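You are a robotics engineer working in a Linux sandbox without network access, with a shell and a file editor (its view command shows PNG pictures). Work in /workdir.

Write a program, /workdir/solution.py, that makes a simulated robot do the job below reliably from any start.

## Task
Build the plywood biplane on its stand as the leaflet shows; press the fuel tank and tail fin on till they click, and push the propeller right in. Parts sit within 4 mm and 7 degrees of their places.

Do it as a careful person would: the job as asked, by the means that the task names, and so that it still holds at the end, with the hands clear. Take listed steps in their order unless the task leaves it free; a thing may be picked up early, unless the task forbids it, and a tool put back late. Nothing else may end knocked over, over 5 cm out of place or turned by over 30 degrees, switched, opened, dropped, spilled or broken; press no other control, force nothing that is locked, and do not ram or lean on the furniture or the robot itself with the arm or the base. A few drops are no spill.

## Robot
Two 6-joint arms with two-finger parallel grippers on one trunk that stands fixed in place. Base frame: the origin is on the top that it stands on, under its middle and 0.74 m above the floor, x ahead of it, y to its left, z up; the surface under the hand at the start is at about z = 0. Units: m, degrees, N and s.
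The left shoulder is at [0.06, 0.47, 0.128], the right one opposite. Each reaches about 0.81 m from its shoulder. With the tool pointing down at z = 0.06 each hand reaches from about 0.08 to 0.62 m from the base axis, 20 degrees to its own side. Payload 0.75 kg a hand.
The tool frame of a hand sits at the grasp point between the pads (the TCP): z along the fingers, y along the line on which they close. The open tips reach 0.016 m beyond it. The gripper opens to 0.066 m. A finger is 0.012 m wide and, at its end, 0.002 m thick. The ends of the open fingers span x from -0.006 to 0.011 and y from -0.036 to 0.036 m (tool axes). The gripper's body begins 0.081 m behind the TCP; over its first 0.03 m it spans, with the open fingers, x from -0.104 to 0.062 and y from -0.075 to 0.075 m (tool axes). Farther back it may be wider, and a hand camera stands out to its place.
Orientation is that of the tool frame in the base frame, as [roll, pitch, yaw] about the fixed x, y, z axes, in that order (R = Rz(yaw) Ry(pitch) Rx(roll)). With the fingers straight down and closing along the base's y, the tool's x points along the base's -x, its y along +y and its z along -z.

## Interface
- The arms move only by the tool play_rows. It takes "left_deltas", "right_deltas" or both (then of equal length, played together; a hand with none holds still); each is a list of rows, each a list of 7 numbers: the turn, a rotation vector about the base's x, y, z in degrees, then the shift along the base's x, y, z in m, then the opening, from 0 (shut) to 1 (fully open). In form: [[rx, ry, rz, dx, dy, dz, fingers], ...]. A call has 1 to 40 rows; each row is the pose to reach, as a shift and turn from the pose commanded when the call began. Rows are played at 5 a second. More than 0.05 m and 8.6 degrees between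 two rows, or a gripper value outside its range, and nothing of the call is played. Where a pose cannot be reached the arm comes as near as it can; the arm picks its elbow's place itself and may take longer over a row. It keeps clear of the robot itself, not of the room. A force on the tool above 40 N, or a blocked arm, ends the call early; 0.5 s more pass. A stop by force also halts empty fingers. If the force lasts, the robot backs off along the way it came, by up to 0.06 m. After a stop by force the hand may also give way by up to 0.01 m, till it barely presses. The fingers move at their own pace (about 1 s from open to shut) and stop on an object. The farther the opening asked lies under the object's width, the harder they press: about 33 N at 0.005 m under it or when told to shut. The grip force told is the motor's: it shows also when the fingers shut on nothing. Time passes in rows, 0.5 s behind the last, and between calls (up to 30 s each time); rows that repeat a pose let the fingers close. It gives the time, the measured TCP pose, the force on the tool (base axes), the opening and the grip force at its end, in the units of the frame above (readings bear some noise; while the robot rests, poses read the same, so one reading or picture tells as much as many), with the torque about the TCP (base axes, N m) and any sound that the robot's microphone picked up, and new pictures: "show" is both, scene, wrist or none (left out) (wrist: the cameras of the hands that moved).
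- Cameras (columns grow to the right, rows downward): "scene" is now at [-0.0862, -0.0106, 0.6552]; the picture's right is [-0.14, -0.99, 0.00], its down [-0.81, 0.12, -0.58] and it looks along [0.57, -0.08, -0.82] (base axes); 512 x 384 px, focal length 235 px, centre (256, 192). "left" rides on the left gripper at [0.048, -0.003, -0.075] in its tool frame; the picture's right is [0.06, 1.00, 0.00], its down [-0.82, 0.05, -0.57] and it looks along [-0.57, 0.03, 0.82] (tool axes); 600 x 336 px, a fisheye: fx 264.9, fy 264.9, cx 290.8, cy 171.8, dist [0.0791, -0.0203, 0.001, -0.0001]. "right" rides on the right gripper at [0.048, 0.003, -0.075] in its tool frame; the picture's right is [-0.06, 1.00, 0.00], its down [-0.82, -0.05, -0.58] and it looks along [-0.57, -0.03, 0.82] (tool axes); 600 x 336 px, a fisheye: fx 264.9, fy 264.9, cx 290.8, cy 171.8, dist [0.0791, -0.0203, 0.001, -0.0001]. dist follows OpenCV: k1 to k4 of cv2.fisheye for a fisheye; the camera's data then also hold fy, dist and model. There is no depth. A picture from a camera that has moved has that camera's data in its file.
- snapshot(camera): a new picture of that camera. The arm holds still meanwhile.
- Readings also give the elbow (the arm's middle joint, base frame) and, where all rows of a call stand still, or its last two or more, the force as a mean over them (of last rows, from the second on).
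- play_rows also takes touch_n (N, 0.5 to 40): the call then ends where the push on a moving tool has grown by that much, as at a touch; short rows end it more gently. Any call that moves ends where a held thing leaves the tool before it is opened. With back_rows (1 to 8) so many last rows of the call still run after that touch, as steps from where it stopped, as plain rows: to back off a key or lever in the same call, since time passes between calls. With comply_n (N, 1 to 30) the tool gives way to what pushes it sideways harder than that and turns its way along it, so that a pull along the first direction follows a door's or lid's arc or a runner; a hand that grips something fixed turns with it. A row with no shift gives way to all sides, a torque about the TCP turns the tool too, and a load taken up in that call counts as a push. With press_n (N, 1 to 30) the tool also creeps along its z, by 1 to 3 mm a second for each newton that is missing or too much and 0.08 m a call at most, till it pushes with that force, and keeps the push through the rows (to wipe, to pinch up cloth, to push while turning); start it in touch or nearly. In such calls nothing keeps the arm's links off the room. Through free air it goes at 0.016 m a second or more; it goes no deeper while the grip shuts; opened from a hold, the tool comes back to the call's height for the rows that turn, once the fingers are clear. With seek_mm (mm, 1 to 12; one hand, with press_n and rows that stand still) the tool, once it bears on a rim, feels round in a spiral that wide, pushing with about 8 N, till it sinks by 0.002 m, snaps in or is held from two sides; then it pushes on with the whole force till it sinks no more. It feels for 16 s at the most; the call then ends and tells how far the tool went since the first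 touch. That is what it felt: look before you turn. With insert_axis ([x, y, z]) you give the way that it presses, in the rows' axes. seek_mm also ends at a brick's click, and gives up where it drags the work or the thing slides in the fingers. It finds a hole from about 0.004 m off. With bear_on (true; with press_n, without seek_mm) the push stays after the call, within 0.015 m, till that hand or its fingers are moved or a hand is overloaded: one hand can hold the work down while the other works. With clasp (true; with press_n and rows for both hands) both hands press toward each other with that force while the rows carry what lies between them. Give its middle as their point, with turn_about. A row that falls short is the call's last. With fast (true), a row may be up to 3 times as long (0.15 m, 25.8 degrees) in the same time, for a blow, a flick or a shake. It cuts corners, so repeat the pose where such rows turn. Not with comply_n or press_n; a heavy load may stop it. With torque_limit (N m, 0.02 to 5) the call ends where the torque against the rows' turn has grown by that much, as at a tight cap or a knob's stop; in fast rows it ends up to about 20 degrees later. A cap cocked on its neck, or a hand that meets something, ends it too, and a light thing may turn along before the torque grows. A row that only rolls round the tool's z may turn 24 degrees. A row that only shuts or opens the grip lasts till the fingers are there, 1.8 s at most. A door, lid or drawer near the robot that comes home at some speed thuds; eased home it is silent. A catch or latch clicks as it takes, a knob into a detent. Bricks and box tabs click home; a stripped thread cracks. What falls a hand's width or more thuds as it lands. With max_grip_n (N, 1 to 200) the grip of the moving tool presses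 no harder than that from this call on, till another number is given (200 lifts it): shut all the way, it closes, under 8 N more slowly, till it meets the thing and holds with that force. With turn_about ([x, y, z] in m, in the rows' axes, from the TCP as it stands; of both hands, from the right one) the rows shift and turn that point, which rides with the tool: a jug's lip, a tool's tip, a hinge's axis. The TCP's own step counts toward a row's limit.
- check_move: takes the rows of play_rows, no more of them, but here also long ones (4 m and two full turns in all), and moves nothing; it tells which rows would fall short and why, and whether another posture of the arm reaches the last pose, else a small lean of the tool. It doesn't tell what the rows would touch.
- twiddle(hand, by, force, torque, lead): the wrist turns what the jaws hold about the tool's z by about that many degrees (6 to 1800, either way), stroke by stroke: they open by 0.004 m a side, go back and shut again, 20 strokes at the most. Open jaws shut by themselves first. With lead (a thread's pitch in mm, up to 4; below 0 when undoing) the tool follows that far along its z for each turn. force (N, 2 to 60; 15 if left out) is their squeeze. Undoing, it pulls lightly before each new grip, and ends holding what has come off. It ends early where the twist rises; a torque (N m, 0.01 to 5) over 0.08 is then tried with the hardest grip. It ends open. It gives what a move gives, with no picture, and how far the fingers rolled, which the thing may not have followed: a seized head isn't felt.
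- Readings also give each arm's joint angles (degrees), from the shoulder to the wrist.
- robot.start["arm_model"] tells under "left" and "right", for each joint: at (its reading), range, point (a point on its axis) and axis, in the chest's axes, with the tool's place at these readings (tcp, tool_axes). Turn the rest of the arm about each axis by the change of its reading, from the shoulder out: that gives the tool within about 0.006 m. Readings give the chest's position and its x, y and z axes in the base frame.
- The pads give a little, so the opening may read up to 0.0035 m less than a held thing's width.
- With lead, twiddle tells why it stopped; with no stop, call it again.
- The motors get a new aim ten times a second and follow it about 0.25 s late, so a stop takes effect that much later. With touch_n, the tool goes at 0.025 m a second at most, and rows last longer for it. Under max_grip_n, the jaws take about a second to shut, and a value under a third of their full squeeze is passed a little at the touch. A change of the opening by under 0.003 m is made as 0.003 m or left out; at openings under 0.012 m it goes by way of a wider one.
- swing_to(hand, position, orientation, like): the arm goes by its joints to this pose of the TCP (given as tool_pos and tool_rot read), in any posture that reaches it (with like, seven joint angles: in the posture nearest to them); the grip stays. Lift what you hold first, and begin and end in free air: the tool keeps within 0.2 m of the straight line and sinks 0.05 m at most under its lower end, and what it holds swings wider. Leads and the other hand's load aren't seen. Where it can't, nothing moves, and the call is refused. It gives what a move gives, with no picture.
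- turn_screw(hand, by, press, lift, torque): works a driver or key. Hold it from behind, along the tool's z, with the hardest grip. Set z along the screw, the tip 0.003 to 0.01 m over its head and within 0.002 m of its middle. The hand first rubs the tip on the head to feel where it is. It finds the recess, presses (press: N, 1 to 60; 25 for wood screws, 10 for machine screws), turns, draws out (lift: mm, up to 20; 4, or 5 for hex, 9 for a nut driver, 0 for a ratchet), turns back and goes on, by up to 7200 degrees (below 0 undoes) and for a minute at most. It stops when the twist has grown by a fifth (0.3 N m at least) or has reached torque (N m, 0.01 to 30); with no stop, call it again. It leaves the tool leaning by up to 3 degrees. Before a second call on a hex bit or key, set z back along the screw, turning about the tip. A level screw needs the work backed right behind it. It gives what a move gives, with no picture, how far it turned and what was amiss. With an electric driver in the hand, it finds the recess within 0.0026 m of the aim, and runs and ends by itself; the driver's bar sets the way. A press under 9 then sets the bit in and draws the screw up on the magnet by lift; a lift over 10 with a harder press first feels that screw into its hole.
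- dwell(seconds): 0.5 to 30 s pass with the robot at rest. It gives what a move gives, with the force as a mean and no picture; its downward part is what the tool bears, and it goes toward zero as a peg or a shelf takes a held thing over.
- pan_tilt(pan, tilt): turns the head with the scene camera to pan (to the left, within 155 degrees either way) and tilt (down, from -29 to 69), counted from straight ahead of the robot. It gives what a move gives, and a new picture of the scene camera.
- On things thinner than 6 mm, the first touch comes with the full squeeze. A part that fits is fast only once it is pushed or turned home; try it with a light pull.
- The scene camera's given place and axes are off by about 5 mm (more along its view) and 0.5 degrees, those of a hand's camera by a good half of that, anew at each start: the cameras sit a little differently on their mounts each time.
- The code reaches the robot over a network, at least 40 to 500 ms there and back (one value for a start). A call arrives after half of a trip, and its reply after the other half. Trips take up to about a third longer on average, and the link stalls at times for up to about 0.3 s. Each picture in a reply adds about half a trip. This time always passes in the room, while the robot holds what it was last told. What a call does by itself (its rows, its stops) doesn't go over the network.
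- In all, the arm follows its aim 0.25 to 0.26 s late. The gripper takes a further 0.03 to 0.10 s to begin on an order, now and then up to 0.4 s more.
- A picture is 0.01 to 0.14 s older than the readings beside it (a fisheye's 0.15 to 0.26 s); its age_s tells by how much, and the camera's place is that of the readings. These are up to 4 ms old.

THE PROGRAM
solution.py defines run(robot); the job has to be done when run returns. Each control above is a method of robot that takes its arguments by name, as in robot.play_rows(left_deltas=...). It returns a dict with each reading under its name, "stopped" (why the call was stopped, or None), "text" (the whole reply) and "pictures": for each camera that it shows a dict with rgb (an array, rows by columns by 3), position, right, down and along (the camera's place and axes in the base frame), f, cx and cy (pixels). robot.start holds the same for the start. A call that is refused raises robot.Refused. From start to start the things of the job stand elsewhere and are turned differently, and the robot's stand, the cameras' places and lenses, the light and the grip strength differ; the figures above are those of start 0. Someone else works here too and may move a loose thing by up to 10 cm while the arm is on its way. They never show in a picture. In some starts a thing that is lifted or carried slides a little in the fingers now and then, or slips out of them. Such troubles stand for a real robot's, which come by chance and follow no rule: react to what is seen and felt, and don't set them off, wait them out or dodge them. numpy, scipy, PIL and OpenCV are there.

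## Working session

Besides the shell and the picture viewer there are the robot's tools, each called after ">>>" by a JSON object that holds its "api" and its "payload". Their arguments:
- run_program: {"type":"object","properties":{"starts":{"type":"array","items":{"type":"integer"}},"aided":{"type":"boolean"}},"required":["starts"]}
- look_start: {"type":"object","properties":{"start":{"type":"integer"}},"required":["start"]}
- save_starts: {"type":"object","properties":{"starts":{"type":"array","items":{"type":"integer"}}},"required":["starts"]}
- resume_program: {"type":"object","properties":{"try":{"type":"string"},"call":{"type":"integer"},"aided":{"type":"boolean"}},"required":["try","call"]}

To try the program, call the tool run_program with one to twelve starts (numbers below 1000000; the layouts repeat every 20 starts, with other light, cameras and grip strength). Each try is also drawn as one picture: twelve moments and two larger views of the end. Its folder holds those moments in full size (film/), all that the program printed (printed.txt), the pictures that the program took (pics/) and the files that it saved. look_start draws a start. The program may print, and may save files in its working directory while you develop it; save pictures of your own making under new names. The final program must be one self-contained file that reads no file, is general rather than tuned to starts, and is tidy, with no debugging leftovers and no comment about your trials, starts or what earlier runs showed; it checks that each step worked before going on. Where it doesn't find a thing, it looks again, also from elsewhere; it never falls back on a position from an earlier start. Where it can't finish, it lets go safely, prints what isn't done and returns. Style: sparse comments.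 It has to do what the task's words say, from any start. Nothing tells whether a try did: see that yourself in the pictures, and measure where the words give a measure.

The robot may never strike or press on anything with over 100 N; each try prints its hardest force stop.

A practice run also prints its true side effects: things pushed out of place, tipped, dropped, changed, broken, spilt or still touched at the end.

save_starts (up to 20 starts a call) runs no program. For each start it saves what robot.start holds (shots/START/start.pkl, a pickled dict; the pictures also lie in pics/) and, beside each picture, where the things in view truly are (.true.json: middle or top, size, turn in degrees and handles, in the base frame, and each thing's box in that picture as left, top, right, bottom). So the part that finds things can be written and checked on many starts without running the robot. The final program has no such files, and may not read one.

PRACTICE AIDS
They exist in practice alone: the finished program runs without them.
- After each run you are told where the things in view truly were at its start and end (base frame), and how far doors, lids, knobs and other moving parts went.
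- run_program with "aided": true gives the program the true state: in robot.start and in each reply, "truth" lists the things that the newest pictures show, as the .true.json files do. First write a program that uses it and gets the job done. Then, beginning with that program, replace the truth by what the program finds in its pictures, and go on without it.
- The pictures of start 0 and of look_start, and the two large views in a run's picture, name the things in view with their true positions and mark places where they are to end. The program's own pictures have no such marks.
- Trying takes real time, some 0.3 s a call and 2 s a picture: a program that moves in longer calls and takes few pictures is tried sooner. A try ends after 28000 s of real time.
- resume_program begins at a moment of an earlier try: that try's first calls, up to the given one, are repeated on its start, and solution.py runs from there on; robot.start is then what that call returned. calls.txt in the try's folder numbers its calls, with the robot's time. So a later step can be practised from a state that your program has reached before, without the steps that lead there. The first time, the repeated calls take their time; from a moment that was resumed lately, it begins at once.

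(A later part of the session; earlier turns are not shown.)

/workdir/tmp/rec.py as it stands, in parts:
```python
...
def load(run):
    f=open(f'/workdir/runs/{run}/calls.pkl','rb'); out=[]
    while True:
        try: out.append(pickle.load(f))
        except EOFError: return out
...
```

```bash
cd /workdir && cat src/d_world.py src/e_arm.py
```

```text
from c_parts import *
# ---------------------------------------------------------------- pictures

def tones(rgb):
    v = np.log(rgb + 8.)
    return np.stack([v[..., 0] - v[..., 1], v[..., 2] - v[..., 1], v.mean(-1)], -1)


LEVELS = tones(np.stack(np.meshgrid(*[((np.arange(40) + .5) / 2.5) ** 2] * 3, indexing='ij'), -1).reshape(-1, 3)).astype(np.float32)


def colour_table(mat):
    """How unlike each colour is to each material, in a light that gives the mat this colour."""
    table = []
    for colour, darkest, brightest in COLOURS.values():
        shades = np.outer(np.geomspace(darkest, brightest, 9), np.array(colour) * mat / COLOURS['mat'][0])
        glare = np.maximum(shades.max(1, keepdims=True) - 230, 0) * .45 + shades.mean(1, keepdims=True) * .1
        cost = np.inf
        for t in tones(np.minimum(np.vstack([shades, shades + glare]), 255)).astype(np.float32):
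            chroma = .045 + .085 * np.hypot(t[0], t[1]) + 2 * np.exp(-t[2])
            cost = np.minimum(cost, (LEVELS - t) ** 2 @ np.float32([chroma ** -2, chroma ** -2, .16 ** -2]))
        table.append(cost / 2)
    return np.array(table).T


class Picture:
    def __init__(self, data, camera):
        self.camera, self.lens = camera, data.get('dist')
        self.f, self.c = data['f'], np.array([data['cx'], data['cy']]) - .5
        self.image = cv2.GaussianBlur(np.asarray(data['rgb'], np.float32), (0, 0), .7)
        self.size = np.array(self.image.shape[1::-1])
        some = self.image[::3, ::3].reshape(-1, 3)
        tone, centre = tones(some), tones(camera.mat)
        for width in (.15, .09, .07):
            mat = (norm(tone[:, :2] - centre[:2], axis=1) < width) & (tone[:, 0] < -.08) & (tone[:, 2] > 4)
            centre = np.median(tone[mat], 0) if mat.any() else centre
        mat = np.percentile(some[mat], 60, axis=0) if mat.sum() > 800 else camera.mat
        if camera.table is None or abs(np.log(mat / camera.mat)).max() > .12:
            camera.mat, camera.table = mat, colour_table(mat)
        self.table = camera.table

    def bend(self, a):
        return a * np.polyval([*self.lens[::-1], 1], a * a)

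    def project(self, p):
        if self.lens is None:
            return p[..., :2] / np.maximum(p[..., 2:], 1e-3) * self.f + self.c
        r = np.hypot(p[..., 0], p[..., 1]) + 1e-12
        return p[..., :2] * (self.f * self.bend(np.minimum(np.arctan2(r, p[..., 2]), 1.7)) / r)[..., None] + self.c

    def rays(self, uv):
        v = (uv - self.c) / self.f
        r, angles = norm(v, axis=-1) + 1e-12, np.linspace(0, 1.7, 400)
        a = np.arctan(r) if self.lens is None else np.interp(r, self.bend(angles), angles)
        return np.concatenate([v * (np.sin(a) / r)[..., None], np.cos(a)[..., None]], -1)

    def within(self, uv, rim=4):
        inside = ((uv > rim) & (uv < self.size - 1 - rim)).all(-1)
        return inside if self.lens is None else inside & (norm(uv - self.c, axis=-1) < 285)

    def sample(self, uv):
        flat = uv.reshape(len(uv), -1, 2).astype(np.float32)
        return cv2.remap(self.image, flat[..., 0], flat[..., 1], cv2.INTER_LINEAR, borderMode=cv2.BORDER_REPLICATE).reshape(*uv.shape[:-1], 3)

    @staticmethod
    def index(rgb):
        return (np.sqrt(rgb) * 2.5).astype(int) @ [1600, 40, 1]


class Outline:
    """Points on the edges of a thing that the camera should see, and the edges that the picture has near them."""

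    def __init__(self, picture, view, own, others, centre, spacing=4.):
        bodies, eye, rows = own + others, view[:3, 3], []
        for i, (s, T) in enumerate(own):
            v = (eye - T[:3, 3]) @ T[:3, :3] - s.p
            first, second = (v * s.n1).sum(1) > 0, (v * s.n2).sum(1) > 0
            k = np.flatnonzero((first != second) | (first & s.crease))
            M = inv(view) @ T
            p = apply(M, s.p[k])
            uv, depth = picture.project(p), norm(p, axis=1)
            t = (picture.project(p + 1e-4 * s.t[k] @ M[:3, :3].T) - uv) * 1e4
            scale = norm(t, axis=1) + 1e-9
            run = np.floor(np.cumsum(scale * s.gap[k]) / spacing)
            m = picture.within(uv) & (p[:, 2] > .005) & (np.diff(run, prepend=0) > 0) & (scale * depth > .25 * picture.f)
            rows.append((p[m], uv[m], (t / scale[:, None])[m], depth[m], s.line[k[m]] + 1000 * i))
        p, uv, t, depth, line = (np.concatenate(c) for c in zip(*rows))
        n = t[:, ::-1] * [1, -1]
        probes = picture.rays(uv[:, None] + n[:, None] * np.array([-2.6, -.15, .15, 2.6])[:, None]).reshape(-1, 3)
        far, body, face, material, normal = (a.reshape(len(p), 4, *a.shape[1:]) for a in cast(bodies, eye, probes @ view[:3, :3].T))
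        mine = (body >= 0) & (body < len(own))

        def alike(a, b):
            return (material[:, a] == material[:, b]) & ((normal[:, a] * normal[:, b]).sum(1) > .75)

        m = (far[:, 1:3].min(1) > depth - .8 * MM) & mine[:, 1:3].any(1) & ~alike(1, 2) & ~alike(0, 3)
        m &= ~((material == DARK) & ~mine & (far < depth[:, None])).any(1)
        self.picture, self.count = picture, m.sum()
        self.uv, self.n, self.t, self.depth, self.line = uv[m], n[m], t[m], depth[m], line[m]
        self.material, self.up, self.mine = material[m][:, ::3], normal[m][:, ::3, 2], mine[m][:, ::3]
        self.clean = (alike(0, 1) & alike(2, 3))[m]
        self.plain = (self.material[:, 0] != self.material[:, 1]) | (abs(self.up[:, 0] - self.up[:, 1]) > .5)
        slope = np.stack([((picture.project(p[m] + 1e-5 * a) - self.uv) * self.n).sum(1) * 1e5 for a in view[:3, :3]], 1)
        self.slope = np.c_[slope, np.cross(apply(view, p[m]) - centre, slope)]

    def search(self, reach):
        s = np.arange(-reach - 2.5, reach + 2.6, .5)
        uv = self.uv[:, None, None] + self.n[:, None, None] * s[:, None, None] + self.t[:, None, None] * np.array([-1.2, 0, 1.2])[:, None]
        rgb = self.picture.sample(uv).mean(2)
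        step = rgb[:, 6:-2] - rgb[:, 2:-6]
        size = norm(step, axis=2)
        contrast = size / np.sqrt(rgb[:, 4:-4].mean(2) + 20)
        index, floor = Picture.index(rgb), np.where(self.mine, .1, .4)
        worth = contrast ** 2 / (contrast ** 2 + 1.)
        for side, cut in enumerate((slice(0, -8), slice(8, None))):
            unlike = self.picture.table[index[:, cut], self.material[:, side, None]]
            worth = worth * (floor[:, side, None] + (1 - floor[:, side, None]) / (1 + (unlike / 4) ** 2))
        light = np.log(np.array([np.mean(c[0]) for c in COLOURS.values()])[self.material] * (.55 + .45 * np.maximum(self.up, 0))) @ [-1, 1]
        worth = np.where(step.sum(2) * light[:, None] < -.4 * abs(step.sum(2)), worth * .3, worth)
        a, b, c = size[:, :-2], size[:, 1:-1], size[:, 2:]
        worth = np.where((b >= a) & (b > c), worth[:, 1:-1], 0)
        place = s[5:-5] + .25 * np.clip((a - c) / np.minimum(a - 2 * b + c, -1e-6), -1, 1)
        best = np.argsort(-worth, axis=1)[:, :2 + int(reach / 6)]
        self.worth, self.place = np.take_along_axis(worth, best, 1), np.take_along_axis(place, best, 1)
        crowd = np.bincount(self.line)[self.line]
        self.weight = np.where(self.clean, 1, .2) / (.3 ** 2 + crowd * (.15 ** 2 + (.07 * MM * self.picture.f / self.depth) ** 2))
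        self.vote = np.where(self.clean, 1, .4) * np.where(self.plain, 1, .3)

    def pull(self, motions, radius):
        """For each trial motion and point: how well it finds an edge, and where."""
        w = self.worth * np.exp(-.5 * ((self.place - (motions @ self.slope.T)[..., None]) / radius) ** 2)
        return w.sum(-1), (w * self.place).sum(-1) / (w.sum(-1) + 1e-9)

    def equations(self, motions, radius):
        found, place = self.pull(motions, radius)
        w = found / (found + .15) * (self.weight if radius < 1.5 else self.vote * min(1, 60 / self.count) / radius ** 2)
        weighted = w[:, None] * self.slope.T
        return weighted @ self.slope, (weighted @ place[..., None])[..., 0]

    def support(self, motions, radius=1.):
        found = self.pull(motions, radius)[0]
        return np.minimum(found / .5, 1) @ self.vote / self.vote.sum()


class Fit:
    """The pose near the expected one at which a thing's edges lie best on the picture's."""

    def __init__(self, picture, own, others, centre, cov):
        view, stiff = picture.camera.pose(), np.linalg.inv(cov)
        noise = np.random.default_rng(0).normal(size=(150, 6)) @ np.linalg.cholesky(cov).T
        self.motion, self.support, self.score, self.count, self.information = np.zeros(6), 0, 0, 0, np.zeros((6, 6))
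        for narrowing in (1, .3, .08, .02):
            M = nudged(pose(p=centre), self.motion) @ pose(p=-centre)
            edges = Outline(picture, view, [(s, M @ T) for s, T in own], others, centre + self.motion[:3])
            if edges.count < 12:
                self.support = self.score = self.count = 0
                return
            sigma = narrowing * np.sqrt(((edges.slope @ cov) * edges.slope).sum(1).mean())
            edges.search(np.clip(round(3 * sigma), 3, 45))
            trials = np.vstack([np.zeros(6), noise[:int(min(150, 6 * sigma ** 2))] * narrowing * 1.2])
            for radius in [*np.geomspace(max(sigma / 2.5, 1.6), 1.6, 2 + int(min(sigma / 2, 4))), 1.1, .9]:
                H, b = edges.equations(trials, radius)
                trials = np.linalg.solve(H + stiff, (b - stiff @ self.motion)[..., None])[..., 0]
                total = trials + self.motion
                score = edges.support(trials, radius) - .15 / min(edges.count, 60) * ((total @ stiff) * total).sum(1)
                keep = np.argsort(-score)[:max(4, len(trials) // 2)]
                trials, H, score = trials[keep], H[keep], score[keep]
            self.motion, self.information, self.count = self.motion + trials[0], H[0], edges.count
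            self.support, self.score = edges.support(trials[:1])[0], score[0]
            if abs(edges.slope @ trials[0]).max() < 2.5:
                return


# ---------------------------------------------------------------- what is known of the room

class Thing:
    """Something with an uncertain pose on its parent."""

    def __init__(self, world, name, T, cov, parent=None):
        self.world, self.name, self.T, self.parent = world, name, T, parent
        self.shape, self.at = SHAPES.get(name), world.add(self, cov)
        self.doubt, self.fit, self.seen = None, None, False

    def pose(self):
        return self.T if self.parent is None else self.parent.pose() @ self.T

    def centre(self):
        return apply(self.pose(), self.shape.mid)

    def bodies(self):
        return [(self.shape, self.pose())] if self.shape else []

    def frame(self):
        return about(self.pose()[:3, 3]) @ np.kron(np.eye(2), np.eye(3) if self.parent is None else self.parent.pose()[:3, :3])

    def jacobian(self):
        J = np.zeros((6, len(self.world.cov))) if self.parent is None else self.parent.jacobian()
        J[:, self.at] += self.frame()
        return J

    def correct(self, x):
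        self.T = nudged(self.T, x)

    def loosen(self, cov, frame=None):
        """Adds uncertainty that is given in the axes of a frame and about its origin."""
        frame = self.pose() if frame is None else frame
        A = np.linalg.solve(self.frame(), about(frame[:3, 3]) @ np.kron(np.eye(2), frame[:3, :3]))
        self.world.cov[self.at, self.at] += A @ cov @ A.T

    def reset(self, T, cov, parent=None):
        self.T, self.parent, P = T, parent, self.world.cov
        P[self.at], P[:, self.at] = 0, 0
        P[self.at, self.at] = cov

    def attach(self, parent):
        T, J, F = self.pose(), self.jacobian(), np.eye(len(self.world.cov))
        self.T, self.parent = T if parent is None else inv(parent.pose()) @ T, parent
        F[self.at] = np.linalg.solve(self.frame(), J if parent is None else J - parent.jacobian())
        self.world.cov = F @ self.world.cov @ F.T


class Camera(Thing):
    mat, table = np.array(COLOURS['mat'][0], float), None

    @staticmethod
    def stated(data):
        U, _, V = np.linalg.svd(np.array([data['right'], data['down'], data['along']], float).T)
        return pose(U @ V, data['position'])


class World:
    def __init__(self):
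        self.things, self.cov = [], np.zeros((0, 0))

    def add(self, thing, cov):
        n = len(self.cov)
        self.cov = np.pad(self.cov, (0, len(cov)))
        self.cov[n:, n:] = cov
        self.things.append(thing)
        return slice(n, n + len(cov))

    def bodies(self, *without):
        return [b for t in self.things if t not in without for b in t.bodies()]

    def correct(self, x):
        for thing in self.things:
            thing.correct(x[thing.at])

    def relation(self, thing, other, point):
        """How the errors move one thing against another, about a point."""
        return about(-point) @ (thing.jacobian() - other.jacobian())

    def constrain(self, G, error, cov):
        gain = self.cov @ G.T @ np.linalg.inv(G @ self.cov @ G.T + cov)
        self.correct(gain @ error)
        self.cov = self.cov - gain @ G @ self.cov

    def observe(self, picture, focus=()):
        """Fits the things in view one by one, the surest first, and then all together."""
        camera, queue, seen = picture.camera, [], []
        for thing in self.things:
            thing.fit, thing.seen = None, False
            own = thing.marks(camera) if hasattr(thing, 'marks') else thing.bodies()
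            if own:
                p = np.vstack([apply(inv(camera.pose()) @ T, s.skin[::3]) for s, T in own])
                uv = picture.project(p)
                uv = uv[picture.within(uv, -15) & (p[:, 2] > 0)]
                extent = np.ptp(uv, axis=0).mean() if len(uv) > 4 else 0
                if extent > (8 if thing in focus else 28):
                    queue.append((thing is not camera.parent, thing in focus and thing.shape.radius < .08, -extent, len(queue), thing))
        before, moved = self.cov.copy(), np.zeros(len(self.cov))

        def parts(thing):
            own = thing.marks(camera) if hasattr(thing, 'marks') else thing.bodies()
            centre = np.mean([apply(T, s.mid) for s, T in own], 0)
            return own, self.bodies(thing), centre, self.relation(thing, camera, centre)

        for *_, thing in sorted(queue):
            own, others, centre, G = parts(thing)
            S = G @ self.cov @ G.T + spread(.03, .02)
            fit = Fit(picture, own, others, centre, S)
            if thing in focus and thing.doubt is not None:
                calm = self.cov.copy()
                thing.loosen(*thing.doubt())
                wider = G @ self.cov @ G.T + spread(.03, .02)
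                second = Fit(picture, own, others, centre, wider)
                if second.score > max(fit.score + .05, .5) and second.count > .6 * fit.count:
                    fit, S, before = second, wider, before + self.cov - calm
                else:
                    self.cov = calm
            thing.fit, thing.seen = fit, fit.support > (.45 if thing in focus else .55)
            if thing.seen:
                gain = self.cov @ G.T @ np.linalg.inv(S)
                self.correct(gain @ fit.motion)
                moved += gain @ fit.motion
                self.cov = self.cov - gain @ (S - np.linalg.inv(np.linalg.inv(S) + fit.information / 3)) @ gain.T
                seen.append(thing)
        rows = []
        for thing in seen:
            own, others, centre, G = parts(thing)
            edges = Outline(picture, camera.pose(), own, others, centre, 3.)
            if edges.count > 10:
                edges.search(3)
                rows.append((edges, G))
        x, gain = np.zeros(len(before)), np.eye(len(before))
        for radius in (1.2, 1., .8, .8):
            H, b = np.zeros_like(before), np.zeros_like(x)
            for edges, G in rows:
                Hk, bk = edges.equations((G @ x)[None], radius)
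                H, b = H + G.T @ Hk[0] @ G, b + G.T @ bk[0]
            gain = np.linalg.inv(np.eye(len(x)) + before @ H)
            x = gain @ (before @ b - moved)
        self.correct(x)
        self.cov = (gain @ before + before @ gain.T) / 2
from d_world import *
# ---------------------------------------------------------------- arms

OFFSET = np.array([.8, .5, .5, 1.2, 1., 4.]) * DEG
YIELD = np.array([.001, .06, .08, .4, .4, .001]) * DEG
PLAY = np.array([.08, .07, .1, .2, .2, .3]) * DEG


class Arm(Thing):
    """An arm, with what its joints are off by: always, under their load, and just now."""

    def __init__(self, world, side, reply):
        self.side, self.error, self.q, self.held = side, np.zeros(18), None, None
        super().__init__(world, side, None, np.diag(np.r_[OFFSET, YIELD, PLAY] ** 2))
        self.read(reply)
        self.camera = Camera(world, 'camera', inv(self.tool) @ Camera.stated(reply['pictures'][side]), spread(2.5, .35), self)

    def read(self, reply):
        self.tool = pose(Rotation.from_euler('xyz', reply[self.side + '_tool_rot'], degrees=True).as_matrix(), reply[self.side + '_tool_pos'])
        self.width, self.force = reply[self.side + '_width'], np.array(reply[self.side + '_contact_force'])
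        q, P = ik(self.side, self.tool), self.world.cov
        if self.q is not None:
            keep, k = np.exp(-abs(q - self.q) / (4 * DEG) - norm(q - self.q) / (30 * DEG)), np.arange(12, 18) + self.at.start
            self.error[12:] *= keep
            P[k] *= keep[:, None]
            P[:, k] *= keep
            P[k, k] += (1 - keep ** 2) * PLAY ** 2
        self.q, self.load = q, gravity_torques(self.side, q)
        self.correct(0)

    def correct(self, x):
        self.error += x
        self.bias = self.error[:6] + self.error[6:12] * self.load + self.error[12:]
        self.T, self.points, self.axes = chain(self.side, self.q + self.bias)

    def jacobian(self):
        J, joints = np.zeros((6, len(self.world.cov))), np.c_[np.cross(self.points, self.axes), self.axes].T
        J[:, self.at] = np.c_[joints, joints * self.load, joints]
        return J

    def bodies(self):
        return hand(self.T, self.width)

    def marks(self, camera):
        return self.bodies()[:2] if camera is self.camera and not self.held and self.width > .015 else []


def hand(T, width):
    return [(FINGERS[0], shifted(T, T[:3, 1] * width / 2)), (FINGERS[1], shifted(T, -T[:3, 1] * width / 2)), (PALM, T)]
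```

```bash
cd /workdir && cat src/f_rig.py src/g_plan.py solution.py tmp/dev.py tmp/rec.py
```

```text
from e_arm import *
# ---------------------------------------------------------------- moving

WIDEST = .066
SAG = np.array([0, -.145, -.15, 0, 0, 0]) * DEG
FRICTION = np.array([.3, .6, .5, .25, .25, .35]) * DEG
PARKED = np.array([28, -8, 97, 0, 91, 28]) * DEG
POLE = Shape(Hull([(x - .4 * z * .3, y, z) for x, y in disc(52, 8, 0) for z in (0, 600)], 'grey'), step=30 * MM)
FOOT = Shape(Prism('z', 0, 22, [disc(108, 8, 0)], 'dark', 'dark', True), Prism('z', 0, 190, [disc(72, 8, 0)], 'dark', 'dark', True), step=30 * MM)
FIXTURES = [(POLE, pose())] + [(FOOT, pose(p=s * [1, 1, 0])) for s in SHOULDER.values()]


def limbs(side, q):
    """Centres of balls, 45 mm in radius, along the arm."""
    T, points, _ = chain(side, q)
    u = np.linspace(0, 1, 7)[:, None]
    return np.vstack([points[1] + (points[2] - points[1]) * u[3:], points[2] + (points[3] - points[2]) * u[1:], points[3] + T[:3, 2] * .05])


def reachable(q, slack=0.):
    return bool((q > LOWEST - slack).all() and (q < HIGHEST + slack).all())


class Rig:
    def __init__(self, robot):
        self.robot, self.world, self.wall = robot, World(), .54
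        self.arms = [Arm(self.world, side, robot.start) for side in ('left', 'right')]
        self.head = Camera(self.world, 'head', Camera.stated(robot.start['pictures']['scene']), spread(5, .5))
        for arm in self.arms:
            arm.command, arm.opening, arm.trim = None, arm.width, np.zeros(6)

    def other(self, arm):
        return self.arms[arm is self.arms[0]]

    def call(self, control, **arguments):
        reply = getattr(self.robot, control)(**arguments)
        for arm in self.arms:
            if arm.side + '_tool_pos' in reply:
                arm.read(reply)
        return reply

    def look(self, camera, *focus):
        name = camera.parent.side if camera.parent else 'scene'
        data = self.call('snapshot', camera=name)['pictures'][name]
        picture = Picture(data, camera)
        self.world.observe(picture, focus)
        return picture

    def aim(self, arm, q):
        """The joint angles to command so that the arm truly comes to rest at q."""
        load = gravity_torques(arm.side, q)
        return q - arm.error[:6] - arm.error[6:12] * load - arm.error[12:] + SAG * load + arm.trim

    def anchor(self, arm):
        """Gives the arm a known command where it stands."""
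        T = fk(arm.side, self.aim(arm, arm.q + arm.bias))
        self.call('swing_to', hand=arm.side, position=T[:3, 3].tolist(),
                  orientation=Rotation.from_matrix(T[:3, :3]).as_euler('xyz', degrees=True).tolist())
        arm.command = T

    def play(self, arm, poses, **options):
        """Commands these poses in turn. Returns the last reply; its 'stopped' tells why it ended early."""
        rows, last = [], arm.command
        for T in poses:
            d = between(last, T)
            n = int(max(norm(d[:3]) / .048, norm(d[3:]) / (8.3 * DEG))) + 1
            rows += [nudged(last, d * (k + 1) / n) for k in range(n)]
            last = T
        for k in range(0, len(rows), 40):
            deltas = [[*(d[3:] / DEG), *d[:3], arm.opening / WIDEST] for d in (between(arm.command, T) for T in rows[k:k + 40])]
            reply = self.call('play_rows', **{arm.side + '_deltas': np.array(deltas).tolist()}, show='none', **options)
            arm.command = rows[k:k + 40][-1]
            if reply['stopped']:
                arm.command = arm.tool
                break
            if any('out of reach' in key for key in reply):
                self.anchor(arm)
                reply['stopped'] = 'out of reach'
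                break
        return reply

    def fingers(self, arm, opening):
        arm.opening = min(opening, WIDEST)
        for _ in range(3):
            width = arm.width
            self.play(arm, [arm.command] * 3)
            if abs(arm.width - arm.opening) < 1.5 * MM or abs(arm.width - width) < .3 * MM:
                break

    def glide(self, arm, T, speed=.02, shake=1.3, tail=12, **options):
        """A straight move to a true pose. A fading shake keeps the joints from sticking."""
        start, d = arm.pose(), between(arm.pose(), T)
        n = int(max(norm(d[:3]), norm(d[3:]) * .1) / speed * 5) + 1
        poses = []
        for k in range(n + tail):
            fade = min(1, (n + tail - 1 - k) / max(tail, 1))
            q = self.aim(arm, ik(arm.side, nudged(start, d * min(1, (k + 1) / n))))
            poses.append(fk(arm.side, q + FRICTION * shake * fade * (-1) ** (k // 2)))
        return self.play(arm, poses, **options)

    def settle(self, arm, T, point, tolerance, tries=4):
        """Brings a point (given where it is to be) to rest within the tolerance."""
        for _ in range(tries):
            if self.glide(arm, T, tail=16)['stopped']:
                return False
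            miss = ik(arm.side, T) - arm.q - arm.bias
            arm.trim = np.clip(arm.trim + .5 * miss, -.6 * DEG, .6 * DEG)
            if norm(apply(arm.pose() @ inv(T), point) - point) < tolerance and norm(between(arm.pose(), T)[3:]) < .7 * DEG:
                break
        return True

    def room(self, arm, q, obstacles, limit, width=None, load=None, partner=None):
        """The least gap, up to the limit, between an arm with its load and all else."""
        T, balls = fk(arm.side, q), limbs(arm.side, q)
        own = hand(T, arm.width if width is None else width) + ([(load[0], T @ load[1])] if load else [])
        corners = np.vstack([apply(B, s.corners) for s, B in own])
        limit = min(limit, corners[:, 2].min(), balls[:, 2].min() - .045, self.wall - corners[:, 1].max(), self.wall - .045 - balls[:, 1].max())
        if partner is not None:
            far = limbs(self.other(arm).side, partner)
            limit = min(limit, norm(balls[:, None] - far, axis=2).min() - .09, norm(corners[:, None] - far, axis=2).min() - .045)
        for shape, B in obstacles:
            if shape.hi[2] > .1 or shape is PALM:
                limit = min(limit, shape.nearest(apply(inv(B), balls), limit + .045) - .045)
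        return gap(own, obstacles + FIXTURES, limit)

    def route(self, arm, goal):
        """Joint angles from here to the goal that keep clear of everything."""
        other = self.other(arm)
        obstacles, load = self.world.bodies(arm, arm.held), arm.held and (arm.held.shape, arm.held.T)
        start = arm.q + arm.bias

        def room(q, limit):
            return self.room(arm, q, obstacles, limit, load=load, partner=other.q)

        def steps(a, b):
            d = between(fk(arm.side, a), fk(arm.side, b))
            n = int(max(norm(d[:3]) / .02, abs(b - a).max() / (4 * DEG))) + 1
            return [a + (b - a) * (k + 1) / n for k in range(n)]

        ends = [(fk(arm.side, q), room(q, .02)) for q in (start, goal)]

        def free(path, margin):
            for k in np.random.default_rng(0).permutation(len(path)):
                T = fk(arm.side, path[k])
                need = min(margin, *(g - 2 * MM + .12 * norm(between(E, T) * [1, 1, 1, .1, .1, .1]) for E, g in ends))
                if room(path[k], need) < need:
                    return False
            return True

        def raised(q, height):
            higher = ik(arm.side, shifted(fk(arm.side, q), Z * height))
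            return higher if reachable(higher) and abs(higher - q).max() < 50 * DEG else q - np.array([0, 2.2, -.7, 0, 0, 0]) * height

        rng = np.random.default_rng(1)
        plans = [[]] + [[raised(start, a), raised(goal, b)] for h in (.03, .06, .1, .15, .2) for a, b in ((h, 0), (0, h), (h, h))]
        for _ in range(60):
            via = np.clip((start + goal) / 2 + rng.normal(size=6) * [.3, .3, .4, .3, .4, .7] - [0, .3, 0, 0, 0, 0], LOWEST, HIGHEST)
            plans.append([raised(start, rng.uniform(0, .1)), via, raised(goal, rng.uniform(0, .1))])
        for margin in (.025, .012):
            for vias in plans:
                nodes = [start, *vias, goal]
                path = [q for a, b in zip(nodes, nodes[1:]) for q in steps(a, b)]
                if all(reachable(q, 8 * DEG) for q in vias) and free(path, margin):
                    return path
        raise Trouble('no free way for the %s arm' % arm.side)

    def travel(self, arm, T):
        if arm.command is None:
            self.anchor(arm)
        path = self.route(arm, ik(arm.side, T))
        rows = path[:3] + path[3:-4:2] + path[3:][-4:] + path[-1:] * 2
        stopped = self.play(arm, [fk(arm.side, self.aim(arm, q)) for q in rows])['stopped']
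        if stopped:
            raise Trouble('the %s arm was stopped: %s' % (arm.side, stopped))

    def park(self, arm):
        q = PARKED * (1 if arm.side == 'right' else [-1, 1, 1, 1, 1, -1])
        if abs(arm.q + arm.bias - q).max() > 6 * DEG:
            self.travel(arm, fk(arm.side, q))
from f_rig import *
# ---------------------------------------------------------------- grips

PAD = np.array([4, 0, 12]) * MM
HALF_TURN = pose(rz(np.pi))


class Part:
    """Where a part goes on the stand, which way and how far it slides on, and where it can be gripped.

    A grip is (axis along which the fingers close, width, middle). Only those under 'seat' are used to fit it.
    """

    def __init__(self, place, depth, mouth, seat, carry=(), way=-Z, alike=(pose(),), lean=45):
        self.place, self.depth, self.mouth = pose(p=np.array(place) * MM), depth * MM, np.array(mouth) * MM
        self.seat, self.carry, self.way, self.alike, self.lean = list(seat), list(carry), way, alike, lean


def wing_grips(chord, reach):
    return [(Y, chord, (s * x, 0, 3)) for x in reach for s in (1, -1)] + [(Z, 6, (x, s * (chord / 2 - 7), 3)) for x in (-50, 50) for s in (1, -1)]


BOTH_WAYS = pose(), HALF_TURN
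PARTS = {
    'undercarriage': Part((0, -26, 8), 12, (0, 0, 0), [(X, 6, (0, 0, 60))],
                          [(X, 30, (0, 0, 49)), (Y, 36, (0, 0, 49)), (Y, 6, (0, 0, 17)), (Y, 6, (24, 0, 30)), (Y, 6, (-24, 0, 30))], alike=BOTH_WAYS),
    'lower wing': Part((0, -26, 60), 19, (0, 0, 0), [(Y, 42, (0, 0, 3))], wing_grips(42, (30, 60)), alike=BOTH_WAYS),
    'fuselage': Part((0, 2.9, 66), 13, (0, -28.9, 0), [(X, 6, (0, -28.9, 48))], [(X, 18.5, (0, y, 18)) for y in (-62, -29, 5, 32)]),
    'strut': Part((78, -26, 60), 6, (0, 0, 0), [(X, 6, (0, 0, 54))], [(Y, 36, (0, 0, 53)), (X, 6, (0, 0, 32)), (Y, 36, (0, 0, 11))], alike=BOTH_WAYS),
    'upper wing': Part((0, -26, 118), 18, (0, 0, 0), [(Y, 48, (0, 0, 3))], wing_grips(48, (30, 60)), alike=BOTH_WAYS),
    'tank': Part((0, -26, 124), 12, (0, 0, 0), [(X, 20, (0, 0, 7.5)), (Y, 36, (0, 0, 7.5))],
                 [(X, 20, (0, 9, 6.4)), (X, 20, (0, -9, 6.4)), (Z, 12.8, (0, 12, 6.4)), (Z, 12.8, (0, -12, 6.4))],
                 alike=[A @ B for A in BOTH_WAYS for B in (pose(), pose(ry(np.pi), (0, 0, 12.8 * MM)))]),
    'tailplane': Part((0, 71, 91.7), 18, (0, 0, 0), [(Y, 34, (0, 0, 5))], [(Z, 6, (x, 9, 3)) for x in (-28, 28)]),
    'fin': Part((0, 72.2, 97.7), 12, (0, -1.2, 0), [(X, 6, (0, 0, 20)), (Y, 28, (0, -1.2, 7.5))], [(X, 16, (0, -1.2, 6.5)), (X, 6, (0, 7, 33))]),
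    'propeller': Part((0, -75, 75), 22, (0, 17, 10), [(Y, 6, (x, -8.5, 10)) for x in (-19, 19)],
                      [(Y, 6, (x, -8.5, 10)) for x in (-32, 32)] + [(Z, 16, (x, -8.5, 10)) for x in (-22, 22)], way=Y,
                      alike=(pose(), pose(ry(np.pi), (0, 0, 20 * MM))), lean=90),
}


class Grip:
    def __init__(self, axis, width, middle, approach, flip):
        R = np.c_[np.cross(axis, approach) * flip, axis * flip, approach]
        self.width, self.middle = width * MM, np.array(middle) * MM
        self.T = pose(R, self.middle - R @ PAD)


def grips(name, sites, lean=180):
    found = []
    for axis, width, middle in sites:
        first = -Z if axis is not Z else X
        for angle in np.arange(-165, 181, 15):
            for flip in (1, -1) if abs(angle) <= lean else ():
                grip = Grip(axis, width, middle, turn(axis * angle * DEG) @ first, flip)
                if gap(hand(grip.T, grip.width + 5 * MM), [(SHAPES[name], pose())], 1.5 * MM) >= 1.5 * MM:
                    found.append(grip)
    return found
import sys; sys.path[:0]=['/workdir/src','/workdir/tmp']
from dev import *
from g_plan import *
from rec import *
apply0=lambda a:a.pose()@pose(p=PAD)
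def run(robot):
    robot=Rec(robot); rig=Rig(robot); w=rig.world; T={}
    for t in robot.truth:
        n=NAMES.get(t['name'],t['name']); T[n]=Thing(w,n,tpose(t)@pose(rz(np.pi*0)),spread(np.array([2,2,.2]),np.array([.2,.2,1])))
    T['leaflet'].marks=lambda c:[]
    for a in rig.arms: w.observe(Picture(robot.start['pictures'][a.side],a.camera))
    L,R=rig.arms; rig.park(L); a=R; uc=T['undercarriage']; part=PARTS['undercarriage']; S=T['stand']
    best=min(((abs(g.T[0,2])+abs(g.T[2,0]+.26)+.1*abs(ik('right',uc.pose()@g.T)[5])+.1*abs(ik('right',S.pose()@part.place@s@g.T)[5]),i,g,s) for i,g in enumerate(grips('undercarriage',part.seat,45)) for s in part.alike
        if reachable(ik('right',uc.pose()@g.T)) and reachable(ik('right',shifted(S.pose()@part.place@s@g.T,Z*.04)))),key=lambda c:c[0])
    _,_,g,s=best; print(g.T)
    back=lambda d:uc.pose()@g.T@pose(p=[0,0,-d])
    rig.travel(a,back(.06)); rig.look(a.camera,uc); rig.fingers(a,.026); rig.glide(a,back(.025)); rig.look(a.camera,uc)
    rig.settle(a,back(0),apply(back(0),PAD),.001); rig.look(a.camera,uc); print('miss',between(a.pose(),back(0))*1e3)
    rig.fingers(a,0); print('width',a.width)
    uc.doubt=lambda:(spread(1.5,3),apply0(a))
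    uc.attach(a); a.held=uc; uc.loosen(spread(1.5,3)); rig.glide(a,shifted(a.pose(),Z*.04),tail=0)
    goal=lambda h:shifted(S.pose()@part.place@s,Z*(h+part.depth))
    tool=lambda h:goal(h)@inv(uc.T)
    rig.travel(a,tool(.03)); pic=rig.look(a.camera,uc,S); d=between(g.T,inv(uc.T)); print('in hand',d[:3]*1e3,d[3:]/DEG,uc.fit.support); ims=[draw(pic,w,1.5)]
    def rel(): d=between(pose(),inv(goal(0))@uc.pose()); return np.r_[d[:3]*1e3,d[3:]/DEG]
    def seq(h0,h1,n,amp,per,tail=0,head=0,off=np.zeros(3)):
        P=[]
        for k in range(head+n+tail):
            h=h0+(h1-h0)*np.clip((k-head+1)/n,0,1); f=min(1,(head+n+tail-1-k)/tail) if tail else 1
            P.append(fk('right',rig.aim(a,ik('right',shifted(tool(h),off)))+FRICTION*amp*f*(-1)**(k//per)))
        return rig.play(a,P+P[-1:]*0)
    rng=np.random.default_rng(0)
    for amp,per,n in((1,2,16),(1.5,2,16),(1,2,36),(1.5,2,36),(1.5,1,36),(2.5,1,36),(1,3,36)):
        E=[]
        for k in range(5):
            rig.play(a,[fk('right',rig.aim(a,ik('right',tool(.025))+rng.normal(size=6)*.5*DEG))]*2); seq(.012,.012,2,amp,per,tail=n); E.append(rel()-[0,0,12,0,0,0])
        print(amp,per,n,np.mean(E,0),np.std(E,0))
    for amp,per in((1.2,2),(0,2),(2,1)):
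        for k in range(7):
            rig.settle(a,tool(.004),goal(.004)[:3,3],.001,tries=2); rig.look(a.camera,uc,S); r0=rel()
            seq(.003,-.004,26,amp,per,tail=8); r1=rel(); r2=''
            if r1[2]<-1.5: seq(-.004,-.009,8,1.2,2,tail=8); rig.look(a.camera,uc,S); r2=rel()
            print(amp,r0[:3],r1[[0,1,2,5]],r2); rig.glide(a,tool(.004),tail=0)
import sys, pickle, json, time; sys.path.insert(0,'/workdir/src')
from e_arm import *
np.set_printoptions(precision=2,suppress=True,linewidth=170)
NAMES={'biplane stand':'stand','wing parts board':'wing board','fuselage parts board':'fuselage board','wing strut':'strut','tail fin':'fin','fuel tank':'tank','biplane leaflet':'leaflet'}
def tpose(t): return pose(rz(np.radians(t['yaw'])),[*t['centre'][:2],t['foot_top_z'][0]])
def truth(st): return json.load(open(f'/workdir/shots/{st}/pics/000_scene.true.json'))['things']
def start(st): return pickle.load(open(f'/workdir/shots/{st}/start.pkl','rb'))
def draw(pic,world,sc=2,things=None,crop=None):
    im=cv2.resize((255*(pic.image[...,::-1]/255.)**.8).astype(np.uint8),None,fx=sc,fy=sc,interpolation=cv2.INTER_CUBIC)
    for t in things or world.things:
        own=t.marks(pic.camera) if hasattr(t,'marks') else t.bodies()
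        if not own: continue
        e=Outline(pic,pic.camera.pose(),own,world.bodies(t),np.zeros(3),2.5)
        for u in np.round((e.uv+.5)*sc-.5).astype(int): im[u[1]:u[1]+1+(sc>1.5),u[0]:u[0]+1+(sc>1.5)]=(255,0,255) if t.seen else (255,255,0)
    if crop: im=im[int(crop[1]*sc):int(crop[3]*sc),int(crop[0]*sc):int(crop[2]*sc)]
    return im[::-1,::-1].copy() if pic.lens is not None else im
def tile(ims,cols,out):
    H=max(i.shape[0] for i in ims);W=max(i.shape[1] for i in ims)
    ims=[cv2.copyMakeBorder(i,0,H-i.shape[0],0,W-i.shape[1],0) for i in ims]
    while len(ims)%cols: ims.append(ims[0]*0)
    cv2.imwrite(out,np.vstack([np.hstack(ims[j:j+cols]) for j in range(0,len(ims),cols)]))
import pickle, time, atexit
class Rec:
    """Records all calls and replies (dev only)."""
    def __init__(s,robot): s.r=robot; s.start=robot.start; s.Refused=robot.Refused; s.f=open('calls.pkl','wb'); pickle.dump(('start',{},robot.start),s.f); s.n=0; s.truth=robot.start.get('truth')
    def __getattr__(s,k):
        def f(**kw):
            r=getattr(s.r,k)(**kw); s.n+=1; s.last=r; pickle.dump((k,kw,r),s.f); s.f.flush()
            if r.get('truth'): s.truth=r['truth']
            return r
        return f
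def load(run):
    f=open(f'/workdir/runs/{run}/calls.pkl','rb'); out=[]
    while True:
        try: out.append(pickle.load(f))
        except EOFError: return out
def extra(r): return ' | '.join(l for l in r['text'].split('\n') if not l.startswith(('left_','right_','chest','head','t:','left joints','right joints')))
```

```bash
cd /workdir && ls runs/010_start0 runs/010_start0/film runs/010_start0/pics | head -60; cat runs/010_start0/printed.txt | cut -c1-200 | head -60; ls runs/003_start0/pics; python3 - <<'E'
import json
d=json.load(open('shots/0/pics/000_scene.true.json'))
print(d.keys())
for t in d['things']: print(t)
E
```

```text
runs/010_start0:
calls.pkl
calls.txt
film
film.png
pics
printed.txt
solution.py

runs/010_start0/film:
00_0s.png
01_24s.png
02_56s.png
03_77s.png
04_102s.png
05_139s.png
06_185s.png
07_259s.png
08_332s.png
09_424s.png
10_561s.png
11_679s.png

runs/010_start0/pics:
000_left.json
000_left.png
000_right.json
000_right.png
000_scene.json
000_scene.png
007_right.json
007_right.png
011_right.json
011_right.png
015_right.json
015_right.png
022_right.json
022_right.png
123_right.json
123_right.png
128_right.json
128_right.png
132_right.json
132_right.png
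136_right.json
136_right.png
142_right.json
142_right.png
147_right.json
147_right.png
152_right.json
152_right.png
156_right.json
156_right.png
160_right.json
160_right.png
164_right.json
164_right.png
168_right.json
168_right.png
[[ 0.    1.    0.    0.  ]
 [ 0.97  0.   -0.26 -0.  ]
 [-0.26  0.   -0.97  0.07]
 [ 0.    0.    0.    1.  ]]
miss [-0.01 -0.05 -0.44  1.82 -4.15 -0.98]
width 0.0048
in hand [-0.01  0.7   0.11] [ 0.24 -0.17  0.15] 0.9104722779510818
1 2 16 [ 0.78  0.94  0.3   0.03 -0.19 -0.03] [0.72 1.02 0.75 0.13 0.18 0.12]
1.5 2 16 [ 1.25  0.97 -0.88  0.03 -0.19 -0.09] [1.12 0.09 2.08 0.1  0.1  0.11]
1 2 36 [ 0.81  0.74  0.72 -0.07 -0.22 -0.13] [0.65 1.28 0.77 0.16 0.14 0.05]
1.5 2 36 [ 0.69  0.7   0.76 -0.04 -0.16 -0.06] [0.61 0.71 0.79 0.17 0.14 0.06]
1.5 1 36 [ 0.13  0.32 -0.26 -0.02 -0.1  -0.06] [0.87 0.99 0.89 0.2  0.16 0.08]
2.5 1 36 [ 1.05  0.36 -0.69 -0.02 -0.14  0.01] [0.63 0.56 0.57 0.06 0.09 0.08]
1 3 36 [ 1.06  0.66  1.03 -0.07 -0.22 -0.05] [0.69 0.43 1.16 0.17 0.14 0.08]
1.2 [-0.18 -0.25 -2.39] [ 2.12 -2.08 -0.75 -0.03] 
1.2 [ 1.36 -1.3   5.38] [-0.79  2.   -6.59 -0.34] [ 0.05 -2.54 -6.25 -1.88  0.05 -0.11]
1.2 [ 1.77 -2.64  2.51] [-0.51 -2.39 -0.71 -0.33] 
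1.2 [-0.49 -1.04  4.67] [ 0.95 -0.91 -0.74  0.04] 
1.2 [-0.04 -1.55  4.3 ] [ 0.91 -3.22 -0.45 -0.1 ] 
1.2 [ 1.09 -1.75  4.23] [ 0.7   0.92 -4.42 -0.04] [ 0.08 -1.9  -6.22 -0.7   0.12  0.13]
1.2 [ 0.32 -0.79  2.82] [ 0.02  0.87 -1.97 -0.04] [ 0.12 -0.27 -5.24  0.6  -0.13  0.08]
0 [ 2.42 -0.69  2.2 ] [ 1.91 -0.73 -0.04 -0.11] 
0 [ 0.23 -0.82  5.18] [ 0.48 -0.99 -1.13  0.06] 
0 [ 1.39 -1.11  4.02] [ 1.28 -1.99  1.73  0.07] 
0 [ 1.59 -0.72  5.62] [ 1.06 -0.79 -0.64  0.17] 
0 [1.49 0.39 2.77] [ 1.31 -0.05  1.05  0.43] 
0 [-0.51 -0.93  4.23] [-0.07 -0.94  0.44  0.22] 
0 [ 0.42 -0.32  4.61] [ 1.9  -2.    1.39  0.05] 
2 [-0.86  1.75  2.14] [ 3.76 -2.24  1.58  0.25] 
2 [ 0.67 -2.05  3.58] [ 0.13  1.22 -2.88 -0.08] [-0.09 -0.43 -3.82 -0.68  0.12 -0.03]
2 [ 3.1  -1.27  3.21] [ 0.29 -1.49 -0.96  0.07] 
2 [1.42 2.19 5.11] [-0.96  0.34 -0.93  0.15] 
2 [ 0.65 -0.33  3.86] [-0.32  1.62 -1.05  0.06] 
2 [ 0.9  -1.69  4.06] [ 0.7   0.31 -0.99 -0.16] 
2 [ 1.66 -2.73  4.19] [-1.55 -0.49 -1.1   0.18] 
000_left.json
000_left.png
000_right.json
000_right.png
000_scene.json
000_scene.png
002_right.json
002_right.png
003_right.json
003_right.png
005_right.json
005_right.png
006_right.json
006_right.png
007_right.json
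007_right.png
009_right.json
009_right.png
011_left.json
011_left.png
013_left.json
013_left.png
014_left.json
014_left.png
015_left.json
015_left.png
016_left.json
016_left.png
018_left.json
018_left.png
020_scene.json
020_scene.png
dict_keys(['time_s', 'things'])
{'name': 'biplane stand', 'centre': [0.252, -0.013, 0.041], 'size': [0.124, 0.184, 0.082], 'yaw': 118.0, 'tilt': 0, 'foot_top_z': [0.0, 0.082], 'box': [212, 196, 276, 261]}
{'name': 'undercarriage', 'centre': [0.281, -0.161, 0.036], 'size': [0.092, 0.036, 0.071], 'yaw': 176.0, 'tilt': 0, 'foot_top_z': [0.0, 0.071], 'box': [283, 195, 297, 224]}
{'name': 'lower wing', 'centre': [0.276, 0.263, 0.028], 'size': [0.204, 0.042, 0.006], 'yaw': -91.0, 'tilt': 0, 'foot_top_z': [0.025, 0.031], 'box': [113, 218, 185, 239]}
{'name': 'fuselage', 'centre': [0.289, -0.547, 0.035], 'size': [0.019, 0.167, 0.07], 'yaw': -94.0, 'tilt': 0, 'foot_top_z': [0.0, 0.07], 'box': [391, 172, 421, 218]}
{'name': 'wing strut', 'centre': [0.246, -0.377, 0.036], 'size': [0.006, 0.036, 0.064], 'yaw': -93.0, 'tilt': 0, 'foot_top_z': [0.004, 0.068], 'box': [356, 199, 368, 218]}
{'name': 'wing strut', 'centre': [0.244, -0.415, 0.036], 'size': [0.006, 0.036, 0.064], 'yaw': -93.0, 'tilt': 0, 'foot_top_z': [0.004, 0.068], 'box': [368, 198, 380, 217]}
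{'name': 'upper wing', 'centre': [0.349, 0.262, 0.028], 'size': [0.24, 0.048, 0.006], 'yaw': -91.0, 'tilt': 0, 'foot_top_z': [0.025, 0.031], 'box': [112, 197, 191, 218]}
{'name': 'tailplane', 'centre': [0.206, 0.336, 0.028], 'size': [0.088, 0.034, 0.006], 'yaw': -91.0, 'tilt': 0, 'foot_top_z': [0.025, 0.031], 'box': [102, 247, 136, 261]}
{'name': 'propeller', 'centre': [0.258, -0.452, 0.043], 'size': [0.084, 0.035, 0.02], 'yaw': -3.0, 'tilt': 0, 'foot_top_z': [0.033, 0.053], 'box': [379, 190, 394, 213]}
{'name': 'fuel tank', 'centre': [0.135, 0.202, 0.007], 'size': [0.02, 0.036, 0.013], 'yaw': 89.0, 'tilt': 0, 'foot_top_z': [0.0, 0.013], 'box': [164, 268, 174, 283]}
{'name': 'tail fin', 'centre': [0.203, 0.177, 0.038], 'size': [0.016, 0.031, 0.043], 'yaw': -1.0, 'tilt': 0, 'foot_top_z': [0.016, 0.059], 'box': [169, 242, 184, 252]}
{'name': 'wing parts board', 'centre': [0.281, 0.263, 0.013], 'size': [0.26, 0.2, 0.025], 'yaw': -91.0, 'tilt': 0, 'foot_top_z': [0.0, 0.025], 'box': [98, 197, 197, 269]}
{'name': 'biplane leaflet', 'centre': [0.534, -0.045, 0.133], 'size': [0.42, 0.193, 0.265], 'yaw': -93.0, 'tilt': 0, 'foot_top_z': [0.0, 0.265], 'box': [168, 83, 306, 184]}
{'name': 'fuselage parts board', 'centre': [0.293, -0.363, 0.025], 'size': [0.25, 0.19, 0.05], 'yaw': -93.0, 'tilt': 0, 'foot_top_z': [0.0, 0.05], 'box': [305, 175, 399, 232]}
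```

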